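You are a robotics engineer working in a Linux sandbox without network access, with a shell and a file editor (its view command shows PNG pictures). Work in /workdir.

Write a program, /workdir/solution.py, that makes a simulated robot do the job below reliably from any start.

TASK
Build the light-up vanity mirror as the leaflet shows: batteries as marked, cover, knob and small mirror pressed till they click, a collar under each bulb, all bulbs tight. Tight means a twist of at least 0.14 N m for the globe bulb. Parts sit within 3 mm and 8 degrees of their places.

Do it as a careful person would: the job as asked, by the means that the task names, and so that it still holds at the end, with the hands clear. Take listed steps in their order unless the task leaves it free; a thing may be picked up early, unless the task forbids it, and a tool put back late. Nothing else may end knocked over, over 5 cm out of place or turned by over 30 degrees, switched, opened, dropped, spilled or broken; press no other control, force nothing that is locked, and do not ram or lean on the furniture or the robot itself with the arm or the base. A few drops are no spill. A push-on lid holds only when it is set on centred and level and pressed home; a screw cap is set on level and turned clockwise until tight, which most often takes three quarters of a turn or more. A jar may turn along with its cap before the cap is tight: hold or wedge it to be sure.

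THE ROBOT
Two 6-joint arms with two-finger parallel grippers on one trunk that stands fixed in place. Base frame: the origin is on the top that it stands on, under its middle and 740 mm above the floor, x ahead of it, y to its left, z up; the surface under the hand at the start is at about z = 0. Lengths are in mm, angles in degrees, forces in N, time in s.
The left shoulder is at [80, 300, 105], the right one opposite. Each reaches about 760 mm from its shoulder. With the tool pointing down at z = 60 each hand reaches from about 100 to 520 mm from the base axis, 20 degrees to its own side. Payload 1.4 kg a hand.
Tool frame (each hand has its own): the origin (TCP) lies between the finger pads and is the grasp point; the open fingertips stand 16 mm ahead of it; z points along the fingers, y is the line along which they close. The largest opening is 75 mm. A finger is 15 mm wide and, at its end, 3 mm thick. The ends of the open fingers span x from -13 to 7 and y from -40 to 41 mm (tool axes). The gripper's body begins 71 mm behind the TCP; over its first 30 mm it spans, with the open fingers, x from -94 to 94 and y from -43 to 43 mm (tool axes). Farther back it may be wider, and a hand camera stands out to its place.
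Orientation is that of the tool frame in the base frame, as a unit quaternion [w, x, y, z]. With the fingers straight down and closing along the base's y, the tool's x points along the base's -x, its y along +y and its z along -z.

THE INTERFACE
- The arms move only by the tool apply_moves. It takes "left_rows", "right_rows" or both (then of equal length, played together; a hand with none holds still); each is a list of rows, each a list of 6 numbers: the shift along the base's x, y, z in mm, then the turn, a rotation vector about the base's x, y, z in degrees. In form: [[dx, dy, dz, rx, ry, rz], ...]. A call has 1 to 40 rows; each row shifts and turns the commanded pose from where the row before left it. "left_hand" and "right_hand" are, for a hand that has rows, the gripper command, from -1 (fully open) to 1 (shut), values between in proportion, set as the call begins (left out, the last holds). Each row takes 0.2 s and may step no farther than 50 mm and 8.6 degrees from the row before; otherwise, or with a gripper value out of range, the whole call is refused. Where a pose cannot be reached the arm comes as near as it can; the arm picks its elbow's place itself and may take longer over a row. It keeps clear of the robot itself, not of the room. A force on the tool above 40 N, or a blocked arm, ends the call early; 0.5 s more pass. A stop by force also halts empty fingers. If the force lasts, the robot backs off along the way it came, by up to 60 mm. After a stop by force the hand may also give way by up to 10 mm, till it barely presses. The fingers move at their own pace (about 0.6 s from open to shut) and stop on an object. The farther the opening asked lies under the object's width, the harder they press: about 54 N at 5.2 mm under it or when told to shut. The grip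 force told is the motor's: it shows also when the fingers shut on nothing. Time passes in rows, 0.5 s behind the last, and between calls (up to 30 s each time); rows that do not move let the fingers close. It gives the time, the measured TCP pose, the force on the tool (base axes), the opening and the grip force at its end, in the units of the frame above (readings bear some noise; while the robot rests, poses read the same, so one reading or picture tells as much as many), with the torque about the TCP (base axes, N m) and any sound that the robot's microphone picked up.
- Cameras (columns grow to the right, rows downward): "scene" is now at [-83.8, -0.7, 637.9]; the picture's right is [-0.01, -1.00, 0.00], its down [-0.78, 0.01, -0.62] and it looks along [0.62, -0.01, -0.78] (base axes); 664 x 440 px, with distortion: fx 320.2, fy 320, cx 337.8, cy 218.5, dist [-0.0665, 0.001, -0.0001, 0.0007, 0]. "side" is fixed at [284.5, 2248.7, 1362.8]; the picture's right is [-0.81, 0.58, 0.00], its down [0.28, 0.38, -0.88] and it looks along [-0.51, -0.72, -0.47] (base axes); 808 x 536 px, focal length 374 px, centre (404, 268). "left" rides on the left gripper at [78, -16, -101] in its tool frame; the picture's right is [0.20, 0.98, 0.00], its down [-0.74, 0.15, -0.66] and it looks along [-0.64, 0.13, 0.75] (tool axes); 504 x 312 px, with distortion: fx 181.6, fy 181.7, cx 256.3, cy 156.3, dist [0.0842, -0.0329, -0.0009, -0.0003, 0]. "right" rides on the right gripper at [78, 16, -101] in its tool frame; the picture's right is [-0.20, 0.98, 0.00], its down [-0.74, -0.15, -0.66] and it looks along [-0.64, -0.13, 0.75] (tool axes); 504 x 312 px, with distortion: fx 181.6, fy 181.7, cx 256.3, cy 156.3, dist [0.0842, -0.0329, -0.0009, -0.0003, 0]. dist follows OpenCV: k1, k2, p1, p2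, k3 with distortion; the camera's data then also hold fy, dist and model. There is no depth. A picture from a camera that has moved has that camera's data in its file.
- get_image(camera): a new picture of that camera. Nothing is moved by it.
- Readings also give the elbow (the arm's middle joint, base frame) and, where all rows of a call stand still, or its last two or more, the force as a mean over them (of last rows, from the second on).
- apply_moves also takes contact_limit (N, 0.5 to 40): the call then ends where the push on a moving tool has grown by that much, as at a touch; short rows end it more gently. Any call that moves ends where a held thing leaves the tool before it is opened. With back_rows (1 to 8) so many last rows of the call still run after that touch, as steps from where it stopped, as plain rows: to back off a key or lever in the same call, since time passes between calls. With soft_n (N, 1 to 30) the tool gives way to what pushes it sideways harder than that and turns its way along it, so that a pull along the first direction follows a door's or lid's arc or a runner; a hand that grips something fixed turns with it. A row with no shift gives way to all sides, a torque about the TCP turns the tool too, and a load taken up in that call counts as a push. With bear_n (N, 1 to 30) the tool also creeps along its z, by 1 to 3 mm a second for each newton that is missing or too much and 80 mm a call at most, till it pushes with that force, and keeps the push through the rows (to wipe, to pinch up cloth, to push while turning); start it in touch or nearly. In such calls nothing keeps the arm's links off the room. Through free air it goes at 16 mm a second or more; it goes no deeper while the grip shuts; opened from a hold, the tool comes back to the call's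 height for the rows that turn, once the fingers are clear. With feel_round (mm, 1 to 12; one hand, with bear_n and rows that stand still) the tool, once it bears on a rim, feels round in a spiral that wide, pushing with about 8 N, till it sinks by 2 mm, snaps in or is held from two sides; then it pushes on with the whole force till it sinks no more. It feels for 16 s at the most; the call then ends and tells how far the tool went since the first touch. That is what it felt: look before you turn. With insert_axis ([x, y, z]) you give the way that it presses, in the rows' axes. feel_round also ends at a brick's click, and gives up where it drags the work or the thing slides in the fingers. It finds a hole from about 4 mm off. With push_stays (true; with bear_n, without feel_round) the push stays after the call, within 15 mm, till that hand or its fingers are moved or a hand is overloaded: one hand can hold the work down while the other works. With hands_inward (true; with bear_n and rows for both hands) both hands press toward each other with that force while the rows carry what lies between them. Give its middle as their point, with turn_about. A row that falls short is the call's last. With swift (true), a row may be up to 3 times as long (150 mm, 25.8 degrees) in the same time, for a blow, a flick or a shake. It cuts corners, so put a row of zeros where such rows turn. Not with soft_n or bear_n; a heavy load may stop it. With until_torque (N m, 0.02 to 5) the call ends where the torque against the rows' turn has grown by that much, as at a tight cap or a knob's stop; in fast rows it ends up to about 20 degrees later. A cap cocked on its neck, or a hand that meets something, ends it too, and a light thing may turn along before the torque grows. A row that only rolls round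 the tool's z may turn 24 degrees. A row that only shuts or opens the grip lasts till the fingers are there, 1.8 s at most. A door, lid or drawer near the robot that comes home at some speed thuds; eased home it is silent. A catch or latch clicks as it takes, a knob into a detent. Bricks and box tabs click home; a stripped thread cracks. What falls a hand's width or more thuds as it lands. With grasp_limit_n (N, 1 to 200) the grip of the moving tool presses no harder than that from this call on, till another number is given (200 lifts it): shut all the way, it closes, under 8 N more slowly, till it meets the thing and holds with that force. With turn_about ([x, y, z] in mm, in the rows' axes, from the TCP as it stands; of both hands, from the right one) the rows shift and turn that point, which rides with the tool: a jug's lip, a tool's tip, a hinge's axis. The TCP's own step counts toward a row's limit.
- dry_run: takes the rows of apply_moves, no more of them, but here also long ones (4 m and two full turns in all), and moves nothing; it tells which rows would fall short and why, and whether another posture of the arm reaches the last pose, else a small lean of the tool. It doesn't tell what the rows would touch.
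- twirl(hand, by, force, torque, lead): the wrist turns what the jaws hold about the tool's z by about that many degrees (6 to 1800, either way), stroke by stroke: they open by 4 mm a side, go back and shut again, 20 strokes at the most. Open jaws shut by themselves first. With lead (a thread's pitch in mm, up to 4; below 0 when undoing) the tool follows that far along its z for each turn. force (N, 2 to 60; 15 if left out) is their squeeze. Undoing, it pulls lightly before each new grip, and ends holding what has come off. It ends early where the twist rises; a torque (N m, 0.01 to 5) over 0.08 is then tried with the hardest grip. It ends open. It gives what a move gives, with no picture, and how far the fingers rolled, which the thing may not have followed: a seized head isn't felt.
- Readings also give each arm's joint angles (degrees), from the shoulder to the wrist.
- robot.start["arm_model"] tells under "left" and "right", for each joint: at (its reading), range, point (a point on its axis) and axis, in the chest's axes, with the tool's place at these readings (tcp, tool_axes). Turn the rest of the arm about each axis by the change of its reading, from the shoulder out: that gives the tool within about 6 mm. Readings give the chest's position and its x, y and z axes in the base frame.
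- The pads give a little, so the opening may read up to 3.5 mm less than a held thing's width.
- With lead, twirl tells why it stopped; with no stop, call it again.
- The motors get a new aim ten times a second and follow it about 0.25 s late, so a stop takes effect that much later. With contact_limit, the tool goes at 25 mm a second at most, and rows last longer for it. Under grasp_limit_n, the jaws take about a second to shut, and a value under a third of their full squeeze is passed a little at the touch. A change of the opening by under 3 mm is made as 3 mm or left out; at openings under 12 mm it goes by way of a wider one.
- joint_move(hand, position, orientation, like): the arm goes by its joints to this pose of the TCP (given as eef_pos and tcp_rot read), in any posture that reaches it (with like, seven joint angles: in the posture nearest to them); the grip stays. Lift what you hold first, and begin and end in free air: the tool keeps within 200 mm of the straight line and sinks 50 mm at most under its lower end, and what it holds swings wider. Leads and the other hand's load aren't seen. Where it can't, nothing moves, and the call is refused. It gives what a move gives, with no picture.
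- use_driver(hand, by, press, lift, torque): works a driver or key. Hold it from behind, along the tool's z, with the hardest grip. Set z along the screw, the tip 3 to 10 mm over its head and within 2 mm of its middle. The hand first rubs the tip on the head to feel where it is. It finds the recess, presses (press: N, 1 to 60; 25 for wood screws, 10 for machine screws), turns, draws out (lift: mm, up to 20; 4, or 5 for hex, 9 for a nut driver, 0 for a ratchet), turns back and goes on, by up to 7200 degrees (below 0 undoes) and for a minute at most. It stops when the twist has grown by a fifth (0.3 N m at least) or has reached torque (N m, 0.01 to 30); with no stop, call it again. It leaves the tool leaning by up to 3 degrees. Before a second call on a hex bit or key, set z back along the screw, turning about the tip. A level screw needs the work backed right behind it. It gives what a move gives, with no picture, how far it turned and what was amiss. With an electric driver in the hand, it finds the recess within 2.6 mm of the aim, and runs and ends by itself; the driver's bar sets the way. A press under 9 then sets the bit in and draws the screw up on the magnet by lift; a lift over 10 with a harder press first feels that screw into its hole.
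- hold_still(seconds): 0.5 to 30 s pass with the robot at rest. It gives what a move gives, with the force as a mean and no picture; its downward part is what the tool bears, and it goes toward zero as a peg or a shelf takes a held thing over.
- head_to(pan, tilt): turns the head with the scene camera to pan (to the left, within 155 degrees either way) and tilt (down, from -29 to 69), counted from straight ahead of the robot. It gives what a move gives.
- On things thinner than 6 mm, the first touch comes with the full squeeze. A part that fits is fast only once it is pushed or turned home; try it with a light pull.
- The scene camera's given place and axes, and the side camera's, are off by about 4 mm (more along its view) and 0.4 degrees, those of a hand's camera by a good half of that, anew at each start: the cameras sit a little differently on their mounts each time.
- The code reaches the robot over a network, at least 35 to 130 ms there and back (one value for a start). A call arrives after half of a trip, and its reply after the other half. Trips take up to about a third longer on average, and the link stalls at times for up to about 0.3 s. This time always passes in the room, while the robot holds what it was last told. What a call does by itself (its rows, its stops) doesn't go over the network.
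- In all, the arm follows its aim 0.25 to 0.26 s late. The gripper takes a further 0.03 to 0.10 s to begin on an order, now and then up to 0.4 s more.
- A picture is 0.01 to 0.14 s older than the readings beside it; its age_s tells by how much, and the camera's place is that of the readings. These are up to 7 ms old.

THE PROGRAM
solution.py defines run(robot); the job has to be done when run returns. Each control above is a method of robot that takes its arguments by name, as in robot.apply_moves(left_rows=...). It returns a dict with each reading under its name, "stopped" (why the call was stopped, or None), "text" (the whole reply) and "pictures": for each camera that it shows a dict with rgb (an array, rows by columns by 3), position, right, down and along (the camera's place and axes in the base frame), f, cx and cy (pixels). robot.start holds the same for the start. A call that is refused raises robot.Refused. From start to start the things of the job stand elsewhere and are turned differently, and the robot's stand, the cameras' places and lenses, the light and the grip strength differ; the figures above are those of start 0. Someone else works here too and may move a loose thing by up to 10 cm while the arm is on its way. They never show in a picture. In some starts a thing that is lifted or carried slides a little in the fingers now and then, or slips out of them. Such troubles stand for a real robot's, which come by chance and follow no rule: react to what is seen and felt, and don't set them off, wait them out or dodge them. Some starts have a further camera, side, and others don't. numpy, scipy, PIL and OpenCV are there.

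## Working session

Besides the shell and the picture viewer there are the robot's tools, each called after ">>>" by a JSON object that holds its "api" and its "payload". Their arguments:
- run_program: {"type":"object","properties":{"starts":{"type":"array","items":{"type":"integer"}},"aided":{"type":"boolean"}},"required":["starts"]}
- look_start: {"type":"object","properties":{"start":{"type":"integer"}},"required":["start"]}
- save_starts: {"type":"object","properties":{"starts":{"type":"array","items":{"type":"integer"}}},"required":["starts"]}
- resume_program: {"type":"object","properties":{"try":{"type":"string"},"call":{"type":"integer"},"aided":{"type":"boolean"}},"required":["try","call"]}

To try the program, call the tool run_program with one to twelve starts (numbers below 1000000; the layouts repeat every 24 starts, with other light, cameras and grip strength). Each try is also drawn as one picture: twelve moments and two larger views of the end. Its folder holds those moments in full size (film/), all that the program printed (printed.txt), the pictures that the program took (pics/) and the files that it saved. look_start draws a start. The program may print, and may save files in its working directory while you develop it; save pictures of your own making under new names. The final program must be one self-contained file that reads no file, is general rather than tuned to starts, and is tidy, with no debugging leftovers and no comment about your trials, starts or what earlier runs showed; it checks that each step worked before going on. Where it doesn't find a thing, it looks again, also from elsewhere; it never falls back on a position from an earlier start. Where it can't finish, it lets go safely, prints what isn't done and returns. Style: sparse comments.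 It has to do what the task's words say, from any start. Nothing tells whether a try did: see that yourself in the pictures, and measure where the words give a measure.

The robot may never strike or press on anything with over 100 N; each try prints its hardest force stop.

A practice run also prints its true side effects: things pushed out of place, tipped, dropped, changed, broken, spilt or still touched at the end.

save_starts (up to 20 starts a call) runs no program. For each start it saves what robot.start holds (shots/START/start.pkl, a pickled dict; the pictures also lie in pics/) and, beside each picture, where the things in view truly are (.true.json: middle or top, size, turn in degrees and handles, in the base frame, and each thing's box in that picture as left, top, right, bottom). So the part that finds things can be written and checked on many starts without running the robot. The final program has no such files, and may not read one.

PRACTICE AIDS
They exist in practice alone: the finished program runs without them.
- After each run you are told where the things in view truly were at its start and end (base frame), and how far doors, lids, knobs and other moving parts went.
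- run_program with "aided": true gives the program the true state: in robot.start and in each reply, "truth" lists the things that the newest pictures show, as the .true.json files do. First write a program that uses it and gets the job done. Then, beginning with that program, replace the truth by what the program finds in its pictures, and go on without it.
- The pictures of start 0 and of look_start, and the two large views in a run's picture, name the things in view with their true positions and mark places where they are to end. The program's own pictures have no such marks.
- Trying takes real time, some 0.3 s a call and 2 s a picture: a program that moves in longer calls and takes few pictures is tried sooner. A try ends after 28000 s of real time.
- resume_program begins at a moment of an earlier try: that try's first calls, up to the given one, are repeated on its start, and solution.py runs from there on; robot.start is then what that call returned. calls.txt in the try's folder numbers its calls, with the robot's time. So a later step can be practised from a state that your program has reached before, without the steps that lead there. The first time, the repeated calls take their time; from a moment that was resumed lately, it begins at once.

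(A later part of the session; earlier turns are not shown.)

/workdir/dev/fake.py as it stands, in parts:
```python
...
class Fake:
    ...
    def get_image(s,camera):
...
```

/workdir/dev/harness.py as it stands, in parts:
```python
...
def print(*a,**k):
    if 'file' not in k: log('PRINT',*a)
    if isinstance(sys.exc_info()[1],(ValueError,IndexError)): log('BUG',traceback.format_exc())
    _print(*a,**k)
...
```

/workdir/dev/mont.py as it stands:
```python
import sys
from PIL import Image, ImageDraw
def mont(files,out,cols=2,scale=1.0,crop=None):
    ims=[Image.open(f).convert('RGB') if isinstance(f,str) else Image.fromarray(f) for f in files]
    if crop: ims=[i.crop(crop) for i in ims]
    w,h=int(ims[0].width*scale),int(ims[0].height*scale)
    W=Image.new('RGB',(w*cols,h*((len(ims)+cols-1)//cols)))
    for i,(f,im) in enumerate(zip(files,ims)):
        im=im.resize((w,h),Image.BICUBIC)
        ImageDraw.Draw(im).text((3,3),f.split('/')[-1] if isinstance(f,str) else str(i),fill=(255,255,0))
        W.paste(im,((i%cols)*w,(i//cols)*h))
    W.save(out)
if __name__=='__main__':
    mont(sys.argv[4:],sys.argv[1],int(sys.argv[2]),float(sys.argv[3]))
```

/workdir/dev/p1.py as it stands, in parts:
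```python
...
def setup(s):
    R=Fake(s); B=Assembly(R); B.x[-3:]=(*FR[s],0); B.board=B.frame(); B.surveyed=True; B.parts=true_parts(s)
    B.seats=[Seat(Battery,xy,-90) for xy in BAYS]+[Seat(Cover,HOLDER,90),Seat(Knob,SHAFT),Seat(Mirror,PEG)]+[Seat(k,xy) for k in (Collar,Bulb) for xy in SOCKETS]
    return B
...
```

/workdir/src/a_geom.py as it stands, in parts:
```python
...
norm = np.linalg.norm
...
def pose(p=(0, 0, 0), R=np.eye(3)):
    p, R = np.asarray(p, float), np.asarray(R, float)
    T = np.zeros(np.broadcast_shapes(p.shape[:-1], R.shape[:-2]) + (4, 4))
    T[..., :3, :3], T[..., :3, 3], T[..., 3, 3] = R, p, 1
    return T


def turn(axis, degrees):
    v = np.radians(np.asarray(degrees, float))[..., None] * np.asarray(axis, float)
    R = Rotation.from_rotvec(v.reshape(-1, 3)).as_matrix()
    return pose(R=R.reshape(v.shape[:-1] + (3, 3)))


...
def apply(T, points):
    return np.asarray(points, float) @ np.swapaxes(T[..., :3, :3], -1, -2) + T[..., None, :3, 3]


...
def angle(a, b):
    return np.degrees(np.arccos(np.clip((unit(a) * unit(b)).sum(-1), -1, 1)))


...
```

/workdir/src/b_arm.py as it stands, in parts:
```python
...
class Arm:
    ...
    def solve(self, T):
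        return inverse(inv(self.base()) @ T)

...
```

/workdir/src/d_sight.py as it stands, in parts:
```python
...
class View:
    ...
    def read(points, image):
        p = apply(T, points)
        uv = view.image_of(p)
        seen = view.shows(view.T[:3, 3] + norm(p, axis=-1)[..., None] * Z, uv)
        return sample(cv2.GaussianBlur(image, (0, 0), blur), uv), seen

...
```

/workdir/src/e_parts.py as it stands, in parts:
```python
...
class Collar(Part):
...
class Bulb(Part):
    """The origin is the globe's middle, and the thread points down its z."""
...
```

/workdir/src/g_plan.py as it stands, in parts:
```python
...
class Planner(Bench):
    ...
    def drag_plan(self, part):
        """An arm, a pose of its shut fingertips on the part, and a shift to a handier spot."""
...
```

View /workdir/v/a.png

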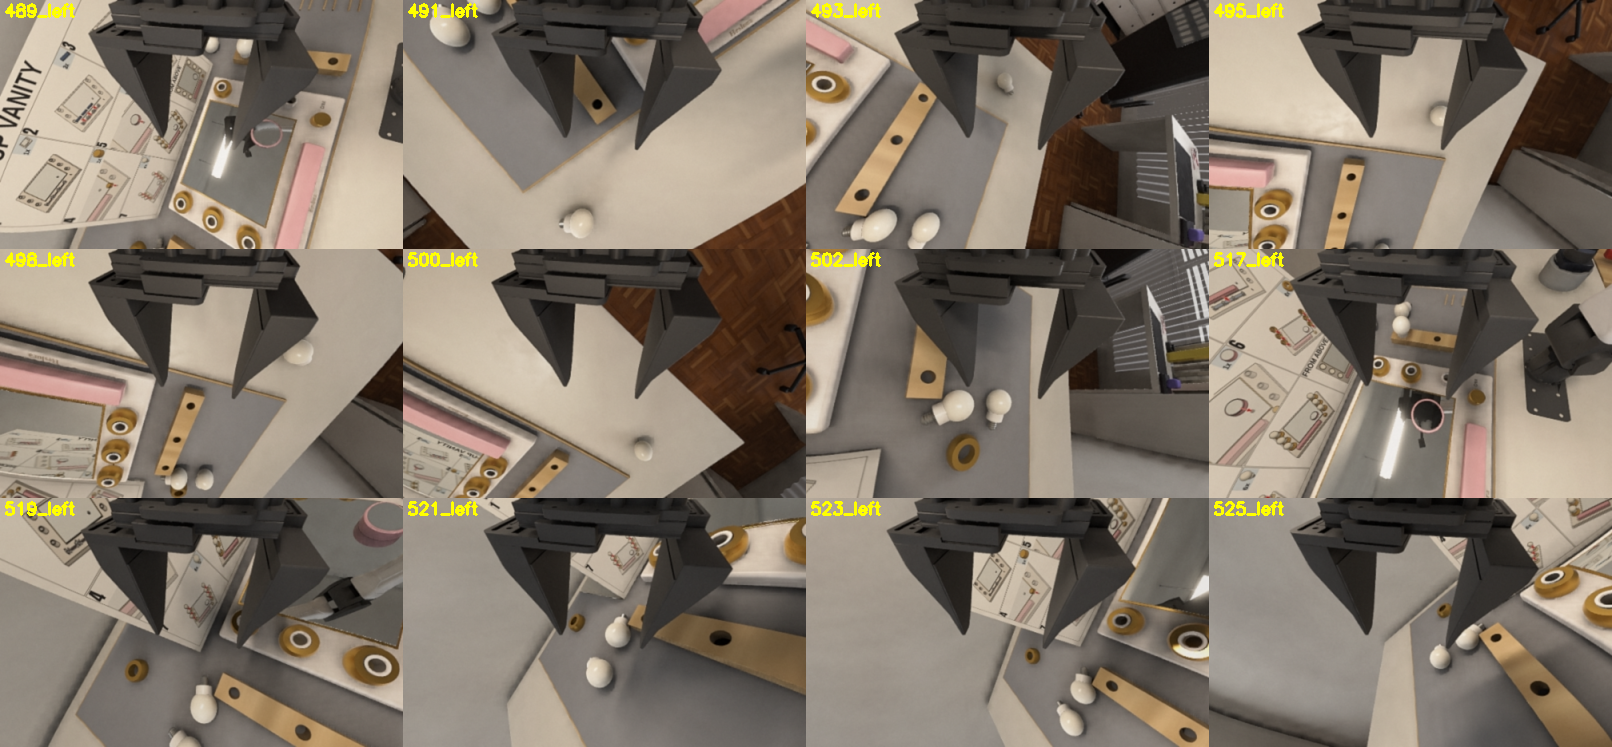

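```bash
cd /workdir && cat dev/p1.py dev/fake.py; ls shots | tr '\n' ' '; cat dev/mk.sh; cat dev/harness.py | head -150
```

```text
# planner dry test on the true poses of all layouts
exec(open('dev/lib.py').read())
import json
def true_parts(s):
    T={}
    for f in glob.glob(f'shots/{s}/pics/*.true.json'):
        for t in json.load(open(f))['things']:
            if t['name'] in NAMES: T[(t['name'],tuple(t['centre']))]=t
    out=[]
    for t in T.values():
        k=globals()[NAMES[t['name']]]
        if k is Bulb: out.append(k(pose(t['centre'])@turn(Z,t['yaw'])@turn(Y,t['tilt'])@pose(13*Z)))
        else: out.append(k(pose(t['centre'])@turn(Z,t['yaw'])))
    return out
def setup(s):
    R=Fake(s); B=Assembly(R); B.x[-3:]=(*FR[s],0); B.board=B.frame(); B.surveyed=True; B.parts=true_parts(s)
    B.seats=[Seat(Battery,xy,-90) for xy in BAYS]+[Seat(Cover,HOLDER,90),Seat(Knob,SHAFT),Seat(Mirror,PEG)]+[Seat(k,xy) for k in (Collar,Bulb) for xy in SOCKETS]
    return B
if __name__=='__main__':
  for s in eval(sys.argv[1]):
    B=setup(s); t0=time.time(); line=[]
    def drag(part):
        arm,T,shift=B.drag_plan(part); line.append('DRAG%s%s t%.0f J3 %.0f'%(part.T[:2,3].round(),shift[:2].round(),angle(T[:3,2],-Z),arm.solve(T)[2])); part.T=pose(shift)@part.T
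    B.drag=drag
    for seat in B.seats:
        if not [p for p in B.loose() if isinstance(p,seat.kind)]: continue
        txt=seat.kind.__name__[:3]
        for k in range(9):
            try: plan,final=B.choose(seat)
            except Trouble: txt+='!'; continue
            p=plan.part; txt+='%s%s%.0f[%.0f](%.0f,%.0f)'%(':' if final else '~',plan.arm.name[0].upper(),plan.cost,plan.grasp.spread,angle((p.T@plan.grasp.T)[:3,2],-Z),angle((plan.goal@plan.grasp.T)[:3,2],-Z))
            j=plan.arm.solve(p.T@plan.grasp.T)[2]; txt+='J%.0f'%j if j<-40 else ''
            p.T=plan.goal
            if final:
                p.place=inv(B.frame())@p.T
                if seat.kind is Bulb:
                    m,G=max((B.sweep_plan(a,p) for a in B.arms),key=lambda o:o[0]); txt+='s%s'%('X' if G is None else '%d/%.0f'%(5*len(G)-5,angle(G[0][:3,2],-Z)))
                break
        else: txt+='FAIL'+str([p.T[:2,3].round() for p in B.loose() if isinstance(p,seat.kind)])
        if not final or '~' in txt or '!' in txt or plan.cost>33: line.append(txt)
        if 'FAIL' in txt: B.parts=[p for p in B.parts if p.place is not None or not isinstance(p,seat.kind)]
    print(s,'%.0fs'%(time.time()-t0),' '.join(line),flush=True)
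# kinematic stand-in for the robot with a crude renderer (development only)
import pickle, json, copy
FR={0:(345,70),3:(345,70),7:(345,70),10:(345,70),16:(345,70),19:(345,70),20:(345,70),21:(345,70),1:(295,220),8:(295,220),2:(345,-230),13:(345,-230),4:(295,120),12:(295,120),5:(345,20),6:(345,170),9:(345,170),11:(345,170),15:(345,170),22:(345,170),14:(345,120),17:(295,320),18:(295,520),23:(295,520)}
class Refused(Exception): pass
class Fake:
    Refused=Refused
    def __init__(s,seed,err=1):
        s.start=pickle.load(open(f'/workdir/shots/{seed%24}/start.pkl','rb')); s.rng=np.random.default_rng(seed)
        s.F=pose((*FR[seed%24],0)); s.clock=0; s.calls=0; s.pics=0; s.polys=[]
        s.A={h:Arm(s,h,ERROR_MEAN+err*ERROR_SD*s.rng.normal(size=len(ERROR_SD))*.8) for h in ('left','right')}
    def reply(s,stopped=None):
        r=dict(stopped=stopped,text='',clock=s.clock)
        for h,A in s.A.items():
            T=A.foot@forward(A.read); q=A.read*A.signs+[0,0,90,0,90,0]
            r.update({h+'_eef_pos':T[:3,3].round(1),h+'_tcp_rot':np.roll(Rotation.from_matrix(T[:3,:3]).as_quat(),1).round(3),h+'_joint angles':np.insert(q,2,0).round(1),h+'_opening':A.opening,h+'_grasp_force':0,h+'_ft_force':[0,0,0],h+'_wrist_torque':[0,0,0]})
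        return r
    def apply_moves(s,**k):
        s.calls+=1
        for h,A in s.A.items():
            rows=k.get(h+'_rows')
            if rows is None: continue
            assert 1<=len(rows)<=40
            if h+'_hand' in k: assert -1<=k[h+'_hand']<=1; s.grip(A,(1-k[h+'_hand'])*37.5)
            for r in rows:
                r=np.array(r,float); assert norm(r[:3])<=50 and norm(r[3:])<=8.6,r
                A.command=inverse(moved(forward(A.command),r)); assert np.isfinite(A.command).all()
                A.read=np.clip(A.read,A.command-FRICTION*.8,A.command+FRICTION*.8)
                s.step(A)
            s.clock+=.2*len(rows)+.6
        return s.reply()
    def joint_move(s,**k): return s.reply()
    def grip(s,A,o): A.opening=o
    def step(s,A): pass
    def things(s): return []
    def get_image(s,camera):
        s.pics+=1; A=s.A[camera]; v=View(A,np.zeros((312,504,3),np.uint8),A.camera(A.state(),A.errors)); K=2
        im=np.full((312*K,504*K,3),(190,180,165),np.uint8)
        def poly(P,c):
            P=np.array(P,float); P=np.vstack([np.linspace(a,b,max(2,int(norm(a-b)/10))) for a,b in zip(P,np.roll(P,-1,0))])
            p=(P-v.T[:3,3])@v.T[:3,:3]
            if (p[:,2]<.45*norm(p,axis=1)).all() and norm(P[0]-P[len(P)//2])<300: return
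            p[:,2]=np.maximum(p[:,2],norm(p[:,:2],axis=1)/1.64)
            cv2.fillPoly(im,[((v.image_of(p)*K+(K-1)/2)*16).round().astype(np.int32)],c,cv2.LINE_AA,4)
        rect=lambda x0,x1,y0,y1,z:apply(s.F,[(x0,y0,z),(x1,y0,z),(x1,y1,z),(x0,y1,z)])
        poly(rect(-145,355,-440,440,8),(115,110,112))
        for y in (240,-240): poly(rect(-121,101,y-18,y+18,29),(175,135,85))
        poly(rect(-129.6,129.6,-168.6,168.6,29.3),(215,200,190)); poly(rect(-67.5,120.3,-107.6,107.6,32.3),(170,125,50)); poly(rect(-65.1,117.9,-105.2,105.2,32.3),(120,120,118))
        poly(rect(-106.6,-93.4,-60,125,31),(45,45,45))
        for x,y in BAYS: poly(rect(x-4,x+4,y-22,y-16,31),(200,70,50))
        for xy in SOCKETS: poly(apply(s.F,np.add((*xy,50),12*circle(20))),(210,195,185)); poly(apply(s.F,np.add((*xy,50),6.8*circle(20))),(40,35,30))
        for P,c in sorted(s.things(),key=lambda t:-norm(t[0].mean(0)-v.T[:3,3])):
            p=(P-v.T[:3,3])@v.T[:3,:3]
            if (p[:,2]>.53*norm(p,axis=1)).all(): cv2.fillConvexPoly(im,cv2.convexHull(((v.image_of(p)*K+(K-1)/2)*16).round().astype(np.int32)),c,cv2.LINE_AA,4)
        im=cv2.resize(im,(504,312),interpolation=cv2.INTER_AREA)
        v.block(carried(A.tool(),g-[0,0,0,1.5]) for g in hand_groups(A,A.opening))
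        keep=s.held_mask(A,v) if hasattr(s,'held_mask') else False
        im[(v.depth<1000)&(v.depth>0)&~keep]=50
        return dict(pictures={camera:dict(rgb=np.clip(im+s.rng.normal(0,2,im.shape),0,255).astype(np.uint8))})
0 1 10 11 12 13 14 15 16 17 18 19 2 20 21 22 23 3 4 5 6 7 8 9 #!/bin/bash
# mk.sh [extra python line]
cd /workdir; cat src/[a-z]_*.py dev/harness.py > solution.py; [ -n "$1" ] && echo "$1" >> solution.py; python -c "import ast;ast.parse(open('solution.py').read())"


# ======== development harness
import pickle, traceback, time, os
LOG=open('log.txt','w')
def log(*a):
    with np.printoptions(precision=1,suppress=True,linewidth=200): print(*a,file=LOG,flush=True)
TN={'globe bulb':'Bulb','dimmer knob':'Knob','battery':'Battery','magnifying mirror':'Mirror','battery cover':'Cover','bulb collar':'Collar'}
FRT=np.array([(345,70),(295,220),(345,-230),(295,120),(345,20),(345,170),(345,120),(295,320),(295,520)])
def six(T): return np.r_[T[:3,3],heading(T[:3,0]),angle(T[:3,2],Z)]
def centre(p,T): return apply(T,[(0,0,-13 if isinstance(p,Bulb) else 0)])[0]
class Spy:
    def __init__(s,robot): s.r=robot; s.n=0; s.last=None; s.start=robot.start; s.Refused=robot.Refused; s.clock=0; s.truth=None
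    def __getattr__(s,k):
        f=getattr(s.r,k)
        def g(*a,**kw):
            t0=time.time()
            try: r=s.last=f(*a,**kw)
            except s.Refused as e: log('   REFUSED',k,str(e)[:200]); raise
            SPENT[k]=SPENT.get(k,0)+np.array([1,time.time()-t0]); s.n+=1; s.clock=r.get('clock',s.clock)
            if k=='get_image': s.truth=r.get('truth')
            odd={x:r[x] for x in r if x not in s.start and x not in ('truth','taken','stops so far') and 'joints allow' not in x and 'mean force' not in x}
            if k!='dry_run' and (r.get('stopped') or odd): log('   call',s.n,k,odd or r.get('stopped'))
            return r
        return g
def pack(v): return dict(n=v.n,h=v.arm.name,state=v.state,opening=v.opening,T=v.T,local=v.local,quality=v.quality,depth=cv2.imencode('.png',v.depth.astype(np.uint16))[1],truth=v.truth,held=v.held,mount=v.mount,frame=v.frame,fits=v.fits)
HOVER=[]; _glide=Arm.glide
def glide(s,route,step=32,*a,**k):
    b=(s.name,JOB.robot.n,step,s.command.copy(),s.read.copy(),s.angles(),np.array(route[-1]),s.drag.copy()); r=_glide(s,route,step,*a,**k)
    if step<=3: HOVER.append(b+(s.command.copy(),s.read.copy(),s.angles()))
    return r
Arm.glide=glide
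_resync=Arm.resync
def resync(s):
    b=s.read.copy(); c=JOB.robot.clock; _resync(s)
    if abs(s.read-b).max()>.35: log('  resync',s.name,s.read-b,'lead',s.command-s.read,'%.1fs'%(JOB.robot.clock-c))
Arm.resync=resync
import resource
OUT=[]; SPENT={}; VIEWS=[]; _fit=fit_part; _print=print
def fit_part(part,T,views,*a):
    r=_fit(part,T,views,*a)
    if views and hasattr(views[-1],'fits') and True: views[-1].fits[1:]=[]; views[-1].fits.append((type(part).__name__,inv(views[-1].T)@r[0],r[1]))
    return r
def print(*a,**k):
    if 'file' not in k: log('PRINT',*a)
    if isinstance(sys.exc_info()[1],(ValueError,IndexError)): log('BUG',traceback.format_exc())
    _print(*a,**k)
_Assembly=Assembly
class Assembly(_Assembly):
    def origin(s): return np.r_[FRT[norm(FRT-s.board[:2,3],axis=1).argmin()],0]
    def true(s,part,local):
        c=[(np.array(t['centre'])-s.origin(),t) for t in s.robot.truth or [] if TN.get(t['name'])==type(part).__name__]
        if not c: return ''
        c,t=min(c,key=lambda c:norm(c[0]-centre(part,local))); return 'true %s y%.0f t%.0f'%(c.astype(int).tolist(),t['yaw'],t['tilt'])
    def snap(s,arm):
        v=super().snap(arm); v.n=s.robot.n; v.truth=s.robot.truth; v.held=arm.held and arm.held.name; v.mount=arm.mount(); v.frame=s.frame(); v.fits=[]
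        VIEWS.append(v)
        while len(VIEWS)>2+len(OUT): OUT.append(pack(VIEWS[len(OUT)])); VIEWS[len(OUT)-1]=None
        return v
    def scan(s,cells,views=()):
        old=s.loose(); super().scan(cells,views); F=inv(s.frame())
        log('SCAN',len(cells),'call',s.robot.n,' '.join('%s%.0f(%d,%d,%d)'%(p.name[:3],100*p.score,*(F@p.T)[:3,3].round()) for p in s.loose() if p not in old))
    def choose(s,seat):
        s.plans=getattr(s,'plans',0)+1
        t=time.process_time(); plan,final=super().choose(seat); p=plan.part
        log('PLAN' if final else 'RELAY',p.name,plan.arm.name,'cost %.0f spread %.0f tilts %.0f %.0f'%(plan.cost,plan.grasp.spread,angle((p.T@plan.grasp.T)[:3,2],-Z),angle((plan.goal@plan.grasp.T)[:3,2],-Z)),six(inv(s.frame())@p.T),'->',(inv(s.frame())@plan.goal)[:3,3],'%.0fs'%(time.process_time()-t),'call',s.robot.n)
        return plan,final
    def spot(s,part,view):
        try: super().spot(part,view)
        finally: view.fits.insert(0,(type(part).__name__,inv(view.T)@part.T,part.score)); L=inv(s.frame())@part.T; log('  spot',view.n,'%.2f'%part.score,centre(part,L),'t%.0f'%angle(L[:3,2],Z),s.true(part,L))
    def grip(s,arm,opening,force=200):
        super().grip(arm,opening,force)
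        if force==8: log('  shut',arm.opening,'z %.1f'%arm.tool()[2,3],s.miss)
    def weigh(s,arm,view,*a):
        super().weigh(arm,view,*a); p=arm.held; near=copy.copy(view); near.T=arm.mount(); view.fits.insert(0,(type(p).__name__,inv(arm.mount())@p.T,_fit(p,p.T,[near],p.T,[.05]*6,(2,))[1]))
        if view.n!=getattr(s,'sighting',None): log('  weigh',view.n,gap(p.T,inv(p.grasp.T)),'%.2f'%view.fits[0][2],arm.opening)
    def sight(s,arm,*a):
        s.sighting=s.robot.n+1; v=super().sight(arm,*a); p=arm.held
        if p: L=s.seen(arm); log('  sight',v.n,centre(p,L),'lean %.1f'%s.lean(p,L),s.true(p,L),'| %d/%d %.2f'%(*v.quality[:2],v.fits[0][2]))
        return v
    def go(s,arm,T,step=14,**k):
        r=super().go(arm,T,step,**k)
        if arm.held and step<4: log('    go',six(s.seen(arm)),arm.reply[arm.name+'_ft_force'])
        if step==7:
            s.miss=gap(arm.tool(),T)[:3]
            if s.miss[2]>3: log('  SHORT',s.robot.n,s.miss,'tool',six(arm.tool()),'tips z %.1f'%apply(arm.tool(),[(2,0,16)])[0,2],'F',arm.reply[arm.name+'_ft_force'],'lead',arm.command-arm.read,'a',arm.read)
        return r
    def peck(s,arm,aim):
        n=s.robot.n; super().peck(arm,aim); log('    peck',s.robot.n-n,aim[:3,3],'->',six(s.seen(arm)),arm.reply[arm.name+'_ft_force'])
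    def press(s,arm):
        n=s.robot.n; super().press(arm); log('  press','clicked' if arm.clicked else 'NO CLICK',s.robot.n-n-1,six(s.seen(arm)) if arm.held else 'tips')
    def stroke(s,arm,T):
        t=super().stroke(arm,T); s.tw=getattr(s,'tw',[])+[t]; return t
    def screw(s,part):
        s.tw=[]; r=super().screw(part); log('  screw',r,part.turned,'idle %.2f'%s.tw[0],' '.join('%.0f'%(100*t) for t in s.tw[2::2]),s.true(part,part.place)); return r
    def confirm(s,arm,part):
        r=super().confirm(arm,part); v=VIEWS[-1]; L=inv(s.frame())@v.T@v.fits[-1][1]; log('  confirm',v.n,r,'%.2f'%v.fits[-1][2],gap(L,part.sitting())[:3],'%.1f'%s.lean(part,L),s.true(part,part.place)); return r
    def drag_plan(s,part):
        r=super().drag_plan(part); log('DRAG',part.name,r[0].name,six(inv(s.frame())@part.T),r[2],'call',s.robot.n); return r
    def hover(s,*a):
        n=s.robot.n; super().hover(*a)
        if s.robot.n-n>3: log('  HOVER again',n,s.robot.n)
    def reframe(s):
        n=s.robot.n; b=s.x[-3:].copy()
        try: super().reframe()
        finally:
            if s.robot.n-n>3 or norm((s.x[-3:]-b)[:2])>2: log('  REFRAME',n,s.robot.n,s.x[-3:]-b,VIEWS[-1].sure,np.array(VIEWS[-1].quality))
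    def recover(s):
        global TROUBLES; TROUBLES+=1
        if TROUBLES>MAXT: raise RuntimeError('too many troubles')
        super().recover()
    def unfold(s):
        if not RESUME: super().unfold()
    def prepare(s):
        if not RESUME: return super().prepare()
        st=pickle.load(open(RESUME,'rb')); now=s.robot.r.start; s.__dict__.update(st)
        for a in s.arms: a.robot=s.robot; a.errors=s.x[s.slots[a.name][0]:s.slots[a.name][-1]+1]
        s.snags=getattr(s,'snags',[]); s.missed=getattr(s,'missed',[])
        for p in s.parts:
            if not hasattr(p,'fast'): p.fast=p.place is not None; p.turned=0
        s.robot.n=int(RESUME.split('/')[-1].split('.')[0])
    def fill(s,seat):
        if seat.done() or (ONLY and not ONLY(s.seats.index(seat))): return
        for a in s.arms: a.robot=None; a.reply={k:v for k,v in a.reply.items() if k!='pictures'}
        pickle.dump({k:v for k,v in s.__dict__.items() if k not in ('robot','mishaps')},open('%d.state'%s.robot.n,'wb'))
        for a in s.arms: a.robot=s.robot
        log('== seat',s.seats.index(seat),seat.kind.name,'call',s.robot.n,'clock',s.robot.clock,'frame',s.x[-3:],*[(a.drag*100).T.astype(int).tolist() for a in s.arms if s.seats.index(seat)%6==0])
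        super().fill(seat)
        if s.seats.index(seat)%6==0: log('MB',resource.getrusage(0).ru_maxrss//1024)
    def __init__(s,robot):
        global JOB; JOB=s
        global RESUME
        if robot.start['clock']>5:
            import glob
            def dist(f):
                r=max((a.reply for a in pickle.load(open(f,'rb'))['arms']),key=lambda r:r['clock'])
                return abs(r['clock']-robot.start['clock'])+sum(norm(np.subtract(r[k],robot.start[k])) for k in ('left_eef_pos','right_eef_pos'))
            RESUME=min(glob.glob('/workdir/runs/*/*.state'),key=dist)
            log('RESUME',RESUME)
        if RESUME: robot.start=pickle.load(open(os.path.dirname(RESUME)+'/start.pkl','rb'))
        pickle.dump(robot.start,open('start.pkl','wb')); super().__init__(robot)
for _c in (Battery,Cover,Knob,Mirror,Collar,Bulb,Arm,Seat,Grasp): _c.__module__='kit'
import types, sys
sys.modules['kit']=_m=types.ModuleType('kit'); _m.__dict__.update({c.__name__:c for c in (Battery,Cover,Knob,Mirror,Collar,Bulb,Arm,Seat,Grasp)})
TROUBLES=0; MAXT=5; RESUME=None; ONLY=None; _run=run
def run(robot):
    t=time.time()
    try: _run(Spy(robot))
    except Exception: log(traceback.format_exc()); _print(traceback.format_exc()[-400:])
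    B=JOB; log('END call',B.robot.n,'clock',B.robot.clock,'real %.0f'%(time.time()-t),'cpu %.0f'%time.process_time(),'MB',resource.getrusage(0).ru_maxrss//1024)
```

```bash
cd /workdir && cat src/e_parts.py src/c_room.py
```

```text
# ------------------------------------------------------------------- parts

DOWN = pose(R=np.diag([-1, 1, -1]))


Grasp = collections.namedtuple('Grasp', 'T cost width spread')


def combinations(*ranges):
    return np.array(list(itertools.product(*ranges)), float).T


def ring_of(radius, ball, count):
    return np.c_[radius * circle(count), np.full(count, ball)]


def spots(xs, ys, z):
    return combinations(xs, ys, [z]).T


class Part:
    """T is the pose in the room, or in the tool while held; place is the pose on the frame once fitted.

    seat, lodge and rim are the heights of its middle when home, set in loosely, and first touching.
    """
    turns = np.arange(0, 360, 15)
    tilts = np.array([0, 10, -10, 20, -20, 30, -30, 38, -38, 45, -45])
    grip, count, rings, yaws, wobble, stem, span = 45, 1, (), (0,), 5, 0, 0
    clicks, slack, tips, twins = True, (1, 1), 2.8, turn(Z, range(0, 360, 2))

    def __init__(self, T):
        self.T, self.holder, self.place, self.score, self.failures = T, None, None, 1, 0
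        self.turned, self.fast = 0, False

    def sitting(self):
        """The pose on the frame as far as it has been pressed or turned home."""
        return raised(self.place, (self.lodge - self.seat) * max(0, 1 - self.turned / THREAD - self.fast))

    def solids(self, T=None):
        T = self.T if T is None else T
        return [Solid(T @ s.T, s.half, s.pad, profile=s.profile) for s in self.shape]

    def outline(self, T, eye):
        solids, rows = self.solids(T), []
        for solid in solids:
            p, tangents, outward = solid.outline(eye)
            ray = p + unit(eye - p) * np.arange(-12, 46, 4)[:, None, None]
            clear = np.all([(s.distance(ray) > -.5).all(0) for s in solids if s is not solid] + [p[:, 0] < np.inf], 0)
            rows.append((p[clear], tangents[clear], outward[clear]))
        out, axis = circle(24) @ solids[0].T[:3, :3].T, solids[0].T[:3, 2]
        for radius, height in self.rings:
            p = T[:3, 3] + radius * out + height * axis
            ray = p + unit(eye - p) * np.arange(3, 40, 4)[:, None, None]
            clear = np.all([(s.distance(ray) > .6).all(0) for s in solids], 0)
            rows.append((p[clear], np.cross(out, axis)[clear], unit(out + axis * np.sign(height))[clear]))
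        return tuple(map(np.vstack, zip(*rows)))

    def spheres(self, tool):
        return carried(tool @ self.T if self.holder else self.T, self.balls)

    def overlaps(self, other):
        return clearance(self.spheres(None), other.solids(), False) < -5

    def alike(self):
        """The turns that leave the part looking the same."""
        return turn(Z, self.turns)

    def rests(self):
        """The ways to lie on a level spot."""
        return pose(self.half * Z) @ turn(Z, [yaw for yaw in self.yaws if yaw % 30 == 0])

    def pinches(self, width, spins, places=(0,), leans=(0,), extra=0):
        spin, tilt, place, lean = combinations(spins, self.tilts, places, leans)
        height = self.tips - self.half + 6 * np.cos(np.radians(tilt)) + 5 * abs(np.sin(np.radians(tilt)))
        G = (pose(np.outer(place, X)) @ turn(X, lean) @ turn(Z, spin) @ pose(np.outer(height, Z))
             @ turn(Y, tilt) @ DOWN @ pose((-2, 0, -10)))
        cost = extra + .012 * tilt ** 2 + .03 * lean ** 2 + .4 * abs(place)
        return [Grasp(G, cost, width, min(75, width + 20)), Grasp(G, cost + 7, width, width + 11)]

    def grasps(self, final):
        """Families of tool poses in the part's axes; some do only for moving it elsewhere."""
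        return self.pinches(self.width, self.turns)

    def far_grasps(self):
        return []


class Battery(Part):
    """Lies along x, with the plus end ahead."""
    name, width, half, seat, lodge, rim = 'battery', 14, 7, 37, 41, 49
    count, yaws, span, slack, tips, twins = 3, range(0, 360, 15), 24, (.8, 2), 5, turn(X, range(-40, 41, 2))
    shape, rings = [lathed((7, -24.6), (7, 23.8), T=turn(Y, 90))], [(7, -24.6), (7, 11), (7, 23.8)]
    balls = beads((-19, 0, 0), (19, 0, 0), 7, 6)
    marks = [('blue', .7, spots((-21, -13, -3, 7.5), (-1, 1), 6)), ('gold', .3, spots((14.5, 21), (-1, 1), 6)),
             ('blue', -.5, spots((-18, -6, 6, 20), (-13, 13), 0)), ('blue', -.3, spots((-29, 14.5), (0,), 6))]

    def alike(self):
        return turn(X, [0, 10, -10, 20, -20, 30, -30])

    def grasps(self, final):
        across = self.pinches(self.width, (0, 180), leans=(0, 10, -10, 20, -20))
        return across if final else across + self.pinches(49.5, (90, 270), extra=10)


class Cover(Part):
    name, width, half, seat, lodge, rim = 'cover', 30, 10, 40, 43, 53
    turns, slack, tips, twins = np.array([0, 180]), (.8, 1.4), 6, turn(Z, [0, 180])
    yaws, span, shape = range(0, 180, 5), 97, [Solid(pose(), (97.3, 13.8, 9), 1)]
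    balls = np.vstack([beads((-89, y, 0), (89, y, 0), 10, 14) for y in (5, -5)])
    marks = [('pink', 1, spots(np.linspace(-92, 92, 9), (-8, 8), 8)),
             ('pink', -.8, spots(np.linspace(-80, 80, 5), (-29, 29), 2)), ('pink', -.2, spots((-110, 110), (0,), 2))]

    def grasps(self, final):
        """The camera should see the end on its own side, which tells the place along the cover best."""
        families = self.pinches(self.width, self.turns, (0, 15, -15, 34, -34, 60, -60, 85, -85))
        ends = apply(inv(families[0].T), [(98, 0, 10), (-98, 0, 10)])[..., 0].max(1)
        return [family._replace(cost=family.cost + final * (22 * (ends > 68) - 12)) for family in families]


class Knob(Part):
    name, width, half, seat, lodge, rim = 'knob', 26, 8, 39, 41, 48
    shape, balls = [lathed((12.4, -8), (12.4, 8))], ring_of(5, 8, 6)
    marks = [('gold', 1, np.vstack([8 * circle(8), 3 * circle(3)]) + 4 * Z), ('gold', -.9, 22 * circle(12))]


class Mirror(Part):
    name, width, half, seat, lodge, rim = 'small mirror', 56, 7, 40, 42, 49
    shape, balls, rings = [lathed((28, -7), (28, 5.8), (24.5, 7))], ring_of(21, 7, 14), [(24.5, 7)]
    marks = [('pink', 1.3, 26.8 * circle(20) + 5 * Z), ('pink', -1, 15 * circle(8) + 7 * Z),
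             ('pink', -.7, 38 * circle(12))]


class Collar(Part):
    name, width, half, seat, lodge, rim = 'collar', 44, 9, 39, 39, 59
    count, clicks, balls = 6, False, ring_of(13, 9, 10)
    shape, rings = [lathed((20.8, -9), (21.8, -4), (21.8, 2), (18.7, 9))], [(11.4, 9), (18.7, 9)]
    marks = [('gold', 1, 17.5 * circle(14) + 7 * Z), ('gold', -.6, 32 * circle(12))]


class Bulb(Part):
    """The origin is the globe's middle, and the thread points down its z."""
    name, width, half, seat, lodge, rim = 'bulb', 40, 20, 78, 86, 93.5
    count, clicks, wobble, stem = 6, False, 2.5, 43
    shape = [Solid(pose(), (0, 0, 0), 20), lathed((12.2, -28), (13.2, -27), (13.2, -14)),
             lathed((2.5, -45.5), (6.5, -41.5), (6.5, -28))]
    balls = np.array([[0, 0, 0, 20], [0, 0, -20, 12], [0, 0, -33, 7], [0, 0, -39, 7.]])
    marks = [('white', 1, np.vstack([9 * circle(6), [(0, 0, 9), (0, 0, -9), (0, 0, -22)]]))]

    def grasps(self, final):
        def family(tilts, skews, station, depth, cost, width, spread):
            spin, tilt, skew = combinations(self.turns, tilts, skews)
            G = (pose(-station * Z) @ turn(Z, spin) @ turn(Y, tilt) @ DOWN @ turn(Z, skew)
                 @ pose((depth / 6 - 2.5, 0, depth - 16)))
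            return Grasp(G, cost + .1 * abs(skew) + final * np.clip(.7 * (tilt + 25), 0, 30), width, spread)

        if final:
            tilts = range(-60, 61, 5)
            return [family(tilts, [0], 0, 12, 0, 40, 60), family(tilts, [0], 0, 7, 7, 40, 50)]
        tilts = [sign * t for t in (0, 30, 47, 60, 74, 88, 102, 116, 130) for sign in (1, -1)]
        return [family(tilts, [0], 0, 12, 0, 40, 60), family(tilts[4:12], (0, 25, -25), 0, 5.5, 7, 40, 49),
                family((74, 88, 102), [0], 36, 4, 12, 12.8, 24), family((74, -104, -116), [0], 25, 3, 12, 25.5, 35)]

    def far_grasps(self):
        """Far off only a few slants reach, but the globe can be pinched from any side that spares the neck."""
        spin, pitch, roll = combinations(range(0, 360, 10), range(29, 60, 3), range(-120, 121, 15))
        G = pose(R=self.T[:3, :3].T) @ turn(Z, spin) @ turn(Y, -pitch) @ DOWN @ turn(Z, roll) @ pose((-1.6, 0, -10.5))
        finger = FINGER + [0, 20, 0, 0]
        spare = clearance(carried(G, np.vstack([finger, finger * [1, -1, 1, 1]])), self.shape[1:], False)
        return [Grasp(G[spare > -2], 16 - 3 * np.minimum(spare[spare > -2], 2), 40, 51)]

    def rests(self):
        return pose(self.half * Z) @ turn(Z, np.arange(0, 360, 30)) @ turn(Y, 73.5)


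# ------------------------------------------------------- shapes and clearance

class Solid:
    """A box, or with two sizes an upright cylinder, rounded outward by pad."""

    def __init__(self, T, half, pad=0, floor=False, profile=None):
        self.T, self.half, self.pad, self.floor = T, np.array(half, float), pad, floor
        self.reach, self.profile = norm(self.half) + pad, profile

    def distance(self, points):
        p = (points - self.T[:3, 3]) @ self.T[:3, :3]
        if len(self.half) == 2:
            p = np.stack([np.hypot(p[..., 0], p[..., 1]), p[..., 2]], -1)
        q = abs(p) - self.half
        return norm(np.maximum(q, 0), axis=-1) + np.minimum(q.max(-1), 0) - self.pad

    def outline(self, eye):
        """Points, tangents and outward normals of the silhouette seen from eye."""
        e = (eye - self.T[:3, 3]) @ self.T[:3, :3]
        if not self.half.any():
            out, k = circle(36) @ along(e, e)[:3, :3].T, self.pad / norm(e)
            rows = [(self.pad * (k * unit(e) + np.sqrt(1 - k * k) * out), np.cross(out, unit(e)), out)]
        elif len(self.half) == 2:
            rows, out = [], circle(int(self.half[0] + 14))
            corners = np.vstack([self.profile[0] * [0, 1], self.profile, self.profile[-1] * [0, 1]])
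            normals = unit(np.diff(corners, axis=0)[:, ::-1] * [1, -1])
            for (r, z), (r2, z2), n, m in zip(corners[1:], corners[2:], normals, normals[1:]):
                sight = np.c_[out @ e - r, np.full(len(out), e[2] - z)]
                o = out[((sight @ n > 0) != (sight @ m > 0)) & (r > 3)]
                rows.append((r * o + z * Z, np.cross(o, Z), unit((n + m)[0] * o + (n + m)[1] * Z)))
                lean = m[0] * r - m[1] * (e[2] - z)
                for s in (1, -1) if abs(lean) < m[0] * norm(e[:2]) else ():
                    o = turn(Z, heading(e) + s * np.degrees(np.arccos(lean / m[0] / norm(e[:2]))))[:3, 0]
                    run, count = (r2 - r) * o + (z2 - z) * Z, int(abs(z2 - z) / 3) + 1
                    p = r * o + z * Z + np.outer((np.arange(count) + .5) / count, run)
                    rows.append((p, 0 * p + unit(run), 0 * p + m[0] * o + m[1] * Z))
        else:
            rows = []
            for (i, j, k), s, t in itertools.product(((0, 1, 2), (1, 2, 0), (2, 0, 1)), (1, -1), (1, -1)):
                if (s * e[j] > self.half[j]) != (t * e[k] > self.half[k]):
                    out, run = s * np.eye(3)[j] + t * np.eye(3)[k], np.eye(3)[i]
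                    p = out * self.half + np.linspace(-run, run, int(self.half[i] / 4) + 4) * (self.half[i] - 2)
                    n = unit(np.cross(run, e - out * self.half))
                    n *= np.sign(n @ out)
                    rows.append((p + self.pad * n, 0 * p + run, 0 * p + n))
        p, tangents, outward = map(np.vstack, zip(*rows))
        return apply(self.T, p), tangents @ self.T[:3, :3].T, outward @ self.T[:3, :3].T


def lathed(*profile, T=np.eye(4)):
    """A round solid from its radii and heights, bottom first."""
    profile = np.array(profile, float)
    middle = (profile[0, 1] + profile[-1, 1]) / 2
    return Solid(T @ pose(middle * Z), (profile[:, 0].max(), profile[-1, 1] - middle), profile=profile - [0, middle])


def beads(a, b, radius, count):
    return np.c_[np.linspace(a, b, count), np.full(count, radius)]


def finger_balls():
    rows = []
    for z, thick, count in ((14, 2, 3), (9, 2.6, 4), (2, 3.6, 5), (-7, 5.5, 6), (-17, 9, 6),
                            (-29, 14, 5), (-43, 20, 4), (-58, 24, 5)):
        r, back = max(2, thick / 2), np.interp(z, [-55, -40, 16], [-94, -58, -3])
        rows.append(beads((7 - r, thick / 2, z), (back + r, thick / 2, z), r, count))
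    return np.vstack(rows)


FINGER = finger_balls()
PALM = np.vstack([beads((-78, y, -80), (-8, y, -80), 17, 3) for y in (-26, 0, 26)]
                 + [beads((-44, 0, -115), (-44, 0, -165), 32, 2)])


def hand_balls(arm, opening):
    side = FINGER + [0, opening / 2, 0, 0]
    lens = arm.given_mount[:3, 3] - 20 * arm.given_mount[:3, 2]
    return np.vstack([side, side * [1, -1, 1, 1], PALM, np.r_[lens, 19]])


def carried(T, balls):
    centres = apply(T, balls[:, :3])
    return np.concatenate([centres, np.broadcast_to(balls[:, 3:], centres.shape[:-1] + (1,))], -1)


LINK_BALLS = [(1, beads((0, 0, 150), (0, 0, 264), 44, 3)), (2, beads((30, 0, 55), (245, 0, 60), 40, 5)),
              (3, beads((20, 0, 0), (74, 0, 65), 40, 2))]


def body_balls(arm, a, hand):
    F = arm.base() @ links(a)
    return np.concatenate([carried(F[..., i, :, :], b) for i, b in LINK_BALLS + [(6, hand)]], -2)


def inner_room(a, hand):
    """How much nearer the hand may come to the arm's own upper link."""
    F = links(a)
    p = apply(inv(F[..., 1, :, :]) @ F[..., 6, :, :], hand[:, :3])
    p[..., 2] -= np.clip(p[..., 2], 0, 264)
    return (norm(p, axis=-1) - hand[:, 3]).min(-1) - 48


def clearance(balls, solids, table=True):
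    """The least distance, for each set of balls, from the table and the solids."""
    centres, radii = balls[..., :3], balls[..., 3]
    least = np.minimum(centres[..., 2] - radii, 45) if table else np.full(radii.shape, 45.)
    for solid in solids:
        near = ((centres - solid.T[:3, 3]) ** 2).sum(-1) < (solid.reach + radii + least) ** 2
        least[near] = np.minimum(least[near], solid.distance(centres[near]) - radii[near])
    return least.min(-1)


# ------------------------------------------------- the kit, in the frame's axes

BOARD_TOP, FRAME_TOP, SOCKET_TOP = 8, 30, 50
SOCKETS = [(x, y) for x in (97, 26, -45) for y in (138, -138)]
RACK_HOLES = [(x, y) for x in (-95, -10, 75) for y in (240, -240)]
BAYS = [(-100, y) for y in (-28, 32, 92)]
PEG, SHAFT, HOLDER = (-22, -62), (-100, -115), (-100, 32)
THREAD, TIGHT = 1080, .14


def frame_solids(frame):
    return ([Solid(frame @ pose((0, 0, 19)), (131, 170, 11), floor=True),
             Solid(frame @ pose((26.4, 0, 30)), (94, 108, 2.3), floor=True),
             Solid(frame @ pose((*PEG, 36)), (5, 6)), Solid(frame @ pose((*SHAFT, 35)), (3, 5))]
            + [Solid(frame @ pose((-100, y, 35)), (10.5, 12, 6)) for y in (-58, 2, 62, 122)]
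            + [Solid(frame @ pose((*xy, 40)), (12, 10)) for xy in SOCKETS])


def board_solids(board):
    leaflet = board @ pose((248, 0, 140)) @ turn(Y, 36.1)
    return ([Solid(board @ pose((105, 0, 4)), (250, 440, 4), floor=True),
             Solid(leaflet @ pose((60, 0, 0)), (61, 211, 165)),
             Solid(board @ pose((880, 0, 0)), (500, 2000, 2000))]
            + [Solid(board @ pose((-10, y, 18.5)), (111, 18, 10.5)) for y in (240, -240)])


def clutter(board):
    """Room for whatever else may lie on the table beside the mat."""
    return [Solid(board @ pose((105, y, 0)), (300, 200, 65)) for y in (690, -690)]


def support(board, frame, points):
    """The height of what a thing at these points would rest on."""
    b, f = abs(apply(inv(board @ pose((105, 0, 0))), points)), abs(apply(inv(frame), points))
    height = np.where((b[..., 0] < 250) & (b[..., 1] < 440), BOARD_TOP, 0.)
    return np.where((f[..., 0] < 131) & (f[..., 1] < 170), FRAME_TOP, height)
```

```bash
cd /workdir && cat dev/lib.py | head -20; cat > dev/p8.py <<'E'
__name__='x'
exec(open('dev/p1.py').read())
B=setup(18)
print([(p.name,p.T[:3,3].round()) for p in B.parts])
B.parts=[p for p in B.parts if isinstance(p,Bulb) or (isinstance(p,Collar) and norm(p.T[:2,3]-(465,819))<10)]
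c=[p for p in B.parts if isinstance(p,Collar)][0]; T0=c.T.copy()
print(B.arms[0].foot[:3,3])
for f in (2,2,2,3,3):
  for d in ((0,0,0),(-4,-4,0),(4,-3,0)):
    c.T=pose(d)@T0; c.failures=f
    try:
        arm,T,shift=B.drag_plan(c); print(f,d,apply(T,[(2,0,16)])[0].round(),shift.round(),angle(T[:3,2],-Z).round(),arm.solve(T).round(), arm.solve(pose(shift)@T).round())
    except Trouble as e: print(e)
E
python dev/p8.py
```

```text
import sys,time,pickle,glob,os
os.chdir('/workdir'); sys.path.insert(0,'dev')
_f=f'/tmp/all{os.getpid()}.py'; open(_f,'w').write(''.join(open(f).read() for f in sorted(glob.glob(os.environ.get("SRC","src")+"/[a-z]_*.py"))+['dev/fake.py']).replace('~keep','np.logical_not(keep)')); exec(compile(open(_f).read(),_f,'exec'))
np.set_printoptions(precision=2,suppress=True,linewidth=220)
from mont import mont
from PIL import Image
import types
sys.modules['kit']=_m=types.ModuleType('kit'); _m.__dict__.update({c.__name__:c for c in (Battery,Cover,Knob,Mirror,Collar,Bulb,Arm,Seat,Grasp)})
def load(path,want=None):
    if not path.startswith('runs'): path='runs/%03d_start%s'%(int(path.split('/')[0]),path.split('/')[1])
    D=pickle.load(open(path+'/log.pkl','rb')); seed=int(path.split('start')[-1]); R=Fake(seed); B=Assembly(R)
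    B.x[:]=D['x'];B.P=D['P'];B.board=D['board']; V={}; B.surveyed=True
    for a,w,l,m in zip(B.arms,D['white'],D['lens'],D['mount']): a.white,a.lens,a.given_mount=w,l,m
    fs=sorted((f for f in glob.glob(path+'/pics/*.png') if not os.path.basename(f).startswith('000_')),key=lambda f:int(os.path.basename(f).split('_')[0]))
    fs=fs[len(fs)-len(D['views']):] if len(fs)>=len(D['views']) else fs
    for d,f in zip(D['views'],fs):
        if want and not want(d): continue
        rgb=np.array(Image.open(f).convert('RGB'))
        a=B.arms[d['h']=='right']; v=View(a,rgb,d['T']); v.raw=rgb; v.depth=cv2.imdecode(d['depth'],-1).astype(np.float32); v.file=f
        for k in ('state','opening','local','quality','truth','n','fits','held','mount'): setattr(v,k,d[k])
[('collar', array([329.,  67.,  14.])), ('collar', array([505., 163.,  17.])), ('bulb', array([470., 241.,  29.])), ('bulb', array([369., 280.,  57.])), ('bulb', array([384., 183.,  29.])), ('battery', array([323., 210.,  15.])), ('battery', array([327., 144.,  15.])), ('cover', array([389., 928.,  18.])), ('small mirror', array([434.,  78.,  15.]))]Traceback (most recent call last):
  File "/workdir/dev/p8.py", line 6, in <module>
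    c=[p for p in B.parts if isinstance(p,Collar)][0]; T0=c.T.copy()
      ~~~~~~~~~~~~~~~~~~~~~~~~~~~~~~~~~~~~~~~~~~~~^^^
IndexError: list index out of range
```

```bash
cd /workdir && cat > dev/p8.py <<'E'
__name__='x'
exec(open('dev/p1.py').read())
B=setup(18)
bulb=lambda c,yaw: Bulb(pose(c)@turn(Z,yaw)@turn(Y,73.5)@pose(13*Z))
c=Collar(pose((465,819,17))); T0=c.T.copy()
B.parts=[c,bulb((410,863,25),174),bulb((409,789,25),150),bulb((58,911,17),100)]
print(B.arms[0].foot[:3,3])
for f in (2,2,3):
  for d in ((0,0,0),(-4,-4,0),(4,-3,0)):
    c.T=pose(d)@T0; c.failures=f
    try:
        arm,T,shift=B.drag_plan(c); print(f,d,apply(T,[(2,0,16)])[0].round(),shift.round(),angle(T[:3,2],-Z).round(),arm.solve(T).round(), arm.solve(pose(shift)@T).round())
    except Trouble as e: print(e)
E
python dev/p8.py
```

```text
[ 59.9 299.9   0. ]
2 (0, 0, 0) [465. 819.  21.] [ 27. -48.   0.] 48.0 [ 57.  60. -41.  24.  -9. -36.] [ 52.  53. -27.  17.  -5. -40.]
2 (-4, -4, 0) [461. 815.  21.] [ 42. -35.   0.] 44.0 [ 60.  64. -48.  33. -16. -57.] [ 54.  61. -42.  29. -12. -61.]
2 (4, -3, 0) [469. 816.  21.] [ 42. -35.   0.] 48.0 [ 59.  63. -46.  28. -17. -44.] [ 53.  61. -41.  24. -13. -48.]
2 (0, 0, 0) [465. 819.  21.] [ 42. -35.   0.] 48.0 [ 59.  63. -46.  28. -17. -44.] [ 54.  60. -40.  24. -13. -48.]
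2 (-4, -4, 0) [461. 815.  21.] [ 42. -35.   0.] 44.0 [ 60.  64. -48.  33. -16. -57.] [ 54.  61. -42.  29. -12. -61.]
2 (4, -3, 0) [469. 816.  21.] [ 42. -35.   0.] 48.0 [ 59.  63. -46.  28. -17. -44.] [ 53.  61. -41.  24. -13. -48.]
3 (0, 0, 0) [465. 819.  21.] [ 42. -35.   0.] 48.0 [ 59.  63. -46.  28. -17. -44.] [ 54.  60. -40.  24. -13. -48.]
3 (-4, -4, 0) [461. 815.  21.] [ 42. -35.   0.] 44.0 [ 60.  64. -48.  33. -16. -57.] [ 54.  61. -42.  29. -12. -61.]
3 (4, -3, 0) [469. 816.  21.] [ 42. -35.   0.] 48.0 [ 59.  63. -46.  28. -17. -44.] [ 53.  61. -41.  24. -13. -48.]
```

```bash
cd /workdir && cat > dev/peek.py <<'E'
def run(robot):
    seen = {}
    for camera in robot.start['pictures'].keys() | {'scene', 'left', 'right'}:
        try:
            for t in robot.get_image(camera=camera).get('truth') or []:
                seen[t['name'], tuple(t.get('centre', ()))] = t.get('tilt')
        except robot.Refused as e:
            print(camera, e)
    for k in sorted(seen):
        print(k, seen[k])
    print(robot.start['left_eef_pos'])
E
cp dev/peek.py solution.py
```

```text
(no output)
```

>>> {"api": "resume_program", "payload": {"try": "050_start138", "call": 457, "aided": true}}

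```text
start 138: the program ran to its end; ended at 810 s after 3 calls; force stops 0; side effects: none; picture: runs/051_start138/film.png
truly, at the start (base frame, mm): bulb collar middle [67.0, 759.0, 9.0], turned 116.0 degrees; bulb collar middle [280.0, 806.0, 17.0], turned -141.0 degrees; bulb collar middle [465.0, 819.0, 17.0], turned 179.0 degrees; bulb collar middle [178.0, 219.0, 17.0], turned -171.0 degrees; bulb collar middle [329.0, 67.0, 14.0], turned -13.0 degrees; bulb collar middle [505.0, 163.0, 17.0], turned -82.0 degrees; globe bulb middle [58.0, 911.0, 17.0], turned -14.0 degrees; globe bulb middle [410.0, 863.0, 25.0], turned -6.0 degrees; globe bulb middle [409.0, 789.0, 24.0], turned -27.0 degrees; globe bulb middle [468.0, 253.0, 25.0], turned -82.0 degrees; globe bulb middle [369.0, 280.0, 44.0], turned -101.0 degrees; globe bulb middle [388.0, 195.0, 25.0], turned -107.0 degrees; battery middle [173.0, 85.0, 15.0], turned 37.0 degrees; battery middle [323.0, 210.0, 15.0], turned 88.0 degrees; battery middle [327.0, 144.0, 15.0], turned -6.0 degrees; battery cover middle [389.0, 928.0, 18.0], turned -177.0 degrees
truly, at the end (base frame, mm): bulb collar middle [391.0, 382.0, 39.0], turned 87.0 degrees; bulb collar middle [250.0, 657.0, 39.0], turned 112.0 degrees; bulb collar middle [552.0, 815.0, 17.0], turned 174.0 degrees; bulb collar middle [392.0, 657.0, 39.0], turned -147.0 degrees; bulb collar middle [321.0, 382.0, 39.0], turned -14.0 degrees; globe bulb middle [58.0, 911.0, 17.0], turned -14.0 degrees; globe bulb middle [410.0, 863.0, 25.0], turned -6.0 degrees; globe bulb middle [409.0, 789.0, 24.0], turned -27.0 degrees; globe bulb middle [468.0, 253.0, 25.0], turned -82.0 degrees; globe bulb middle [369.0, 280.0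, 44.0], turned -101.0 degrees; globe bulb middle [388.0, 195.0, 25.0], turned -107.0 degrees; battery cover middle [195.0, 552.0, 40.0], turned -90.0 degrees; dimmer knob middle [195.0, 405.0, 39.0], turned 127.0 degrees; magnifying mirror middle [273.0, 458.0, 40.0], turned -107.0 degrees; craft board middle [400.0, 520.0, 15.0], turned -90.0 degrees; leaflet middle [544.0, 520.0, 141.0], turned -90.0 degrees
('battery', (195.0, 492.0, 38.0)) 3
('battery', (195.0, 552.0, 37.0)) 0
('battery', (195.0, 612.0, 38.0)) 2
('battery cover', (195.0, 552.0, 40.0)) 0
('bulb collar', (250.0, 657.0, 39.0)) 0
('bulb collar', (320.0, 658.0, 39.0)) 0
('bulb collar', (321.0, 382.0, 39.0)) 0
('bulb collar', (391.0, 382.0, 39.0)) 0
('bulb collar', (392.0, 657.0, 39.0)) 0
('bulb collar', (552.0, 815.0, 17.0)) 0
('craft board', (400.0, 520.0, 15.0)) 0
('dimmer knob', (195.0, 405.0, 39.0)) 0
('globe bulb', (58.0, 911.0, 17.0)) 74
('globe bulb', (369.0, 280.0, 44.0)) 0
('globe bulb', (388.0, 195.0, 25.0)) 74
('globe bulb', (409.0, 789.0, 24.0)) 74
('globe bulb', (410.0, 863.0, 25.0)) 74
('globe bulb', (468.0, 253.0, 25.0)) 74
('leaflet', (544.0, 520.0, 141.0)) 0
('magnifying mirror', (273.0, 458.0, 40.0)) 0
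[447.8, 795.7, 52.0]
```

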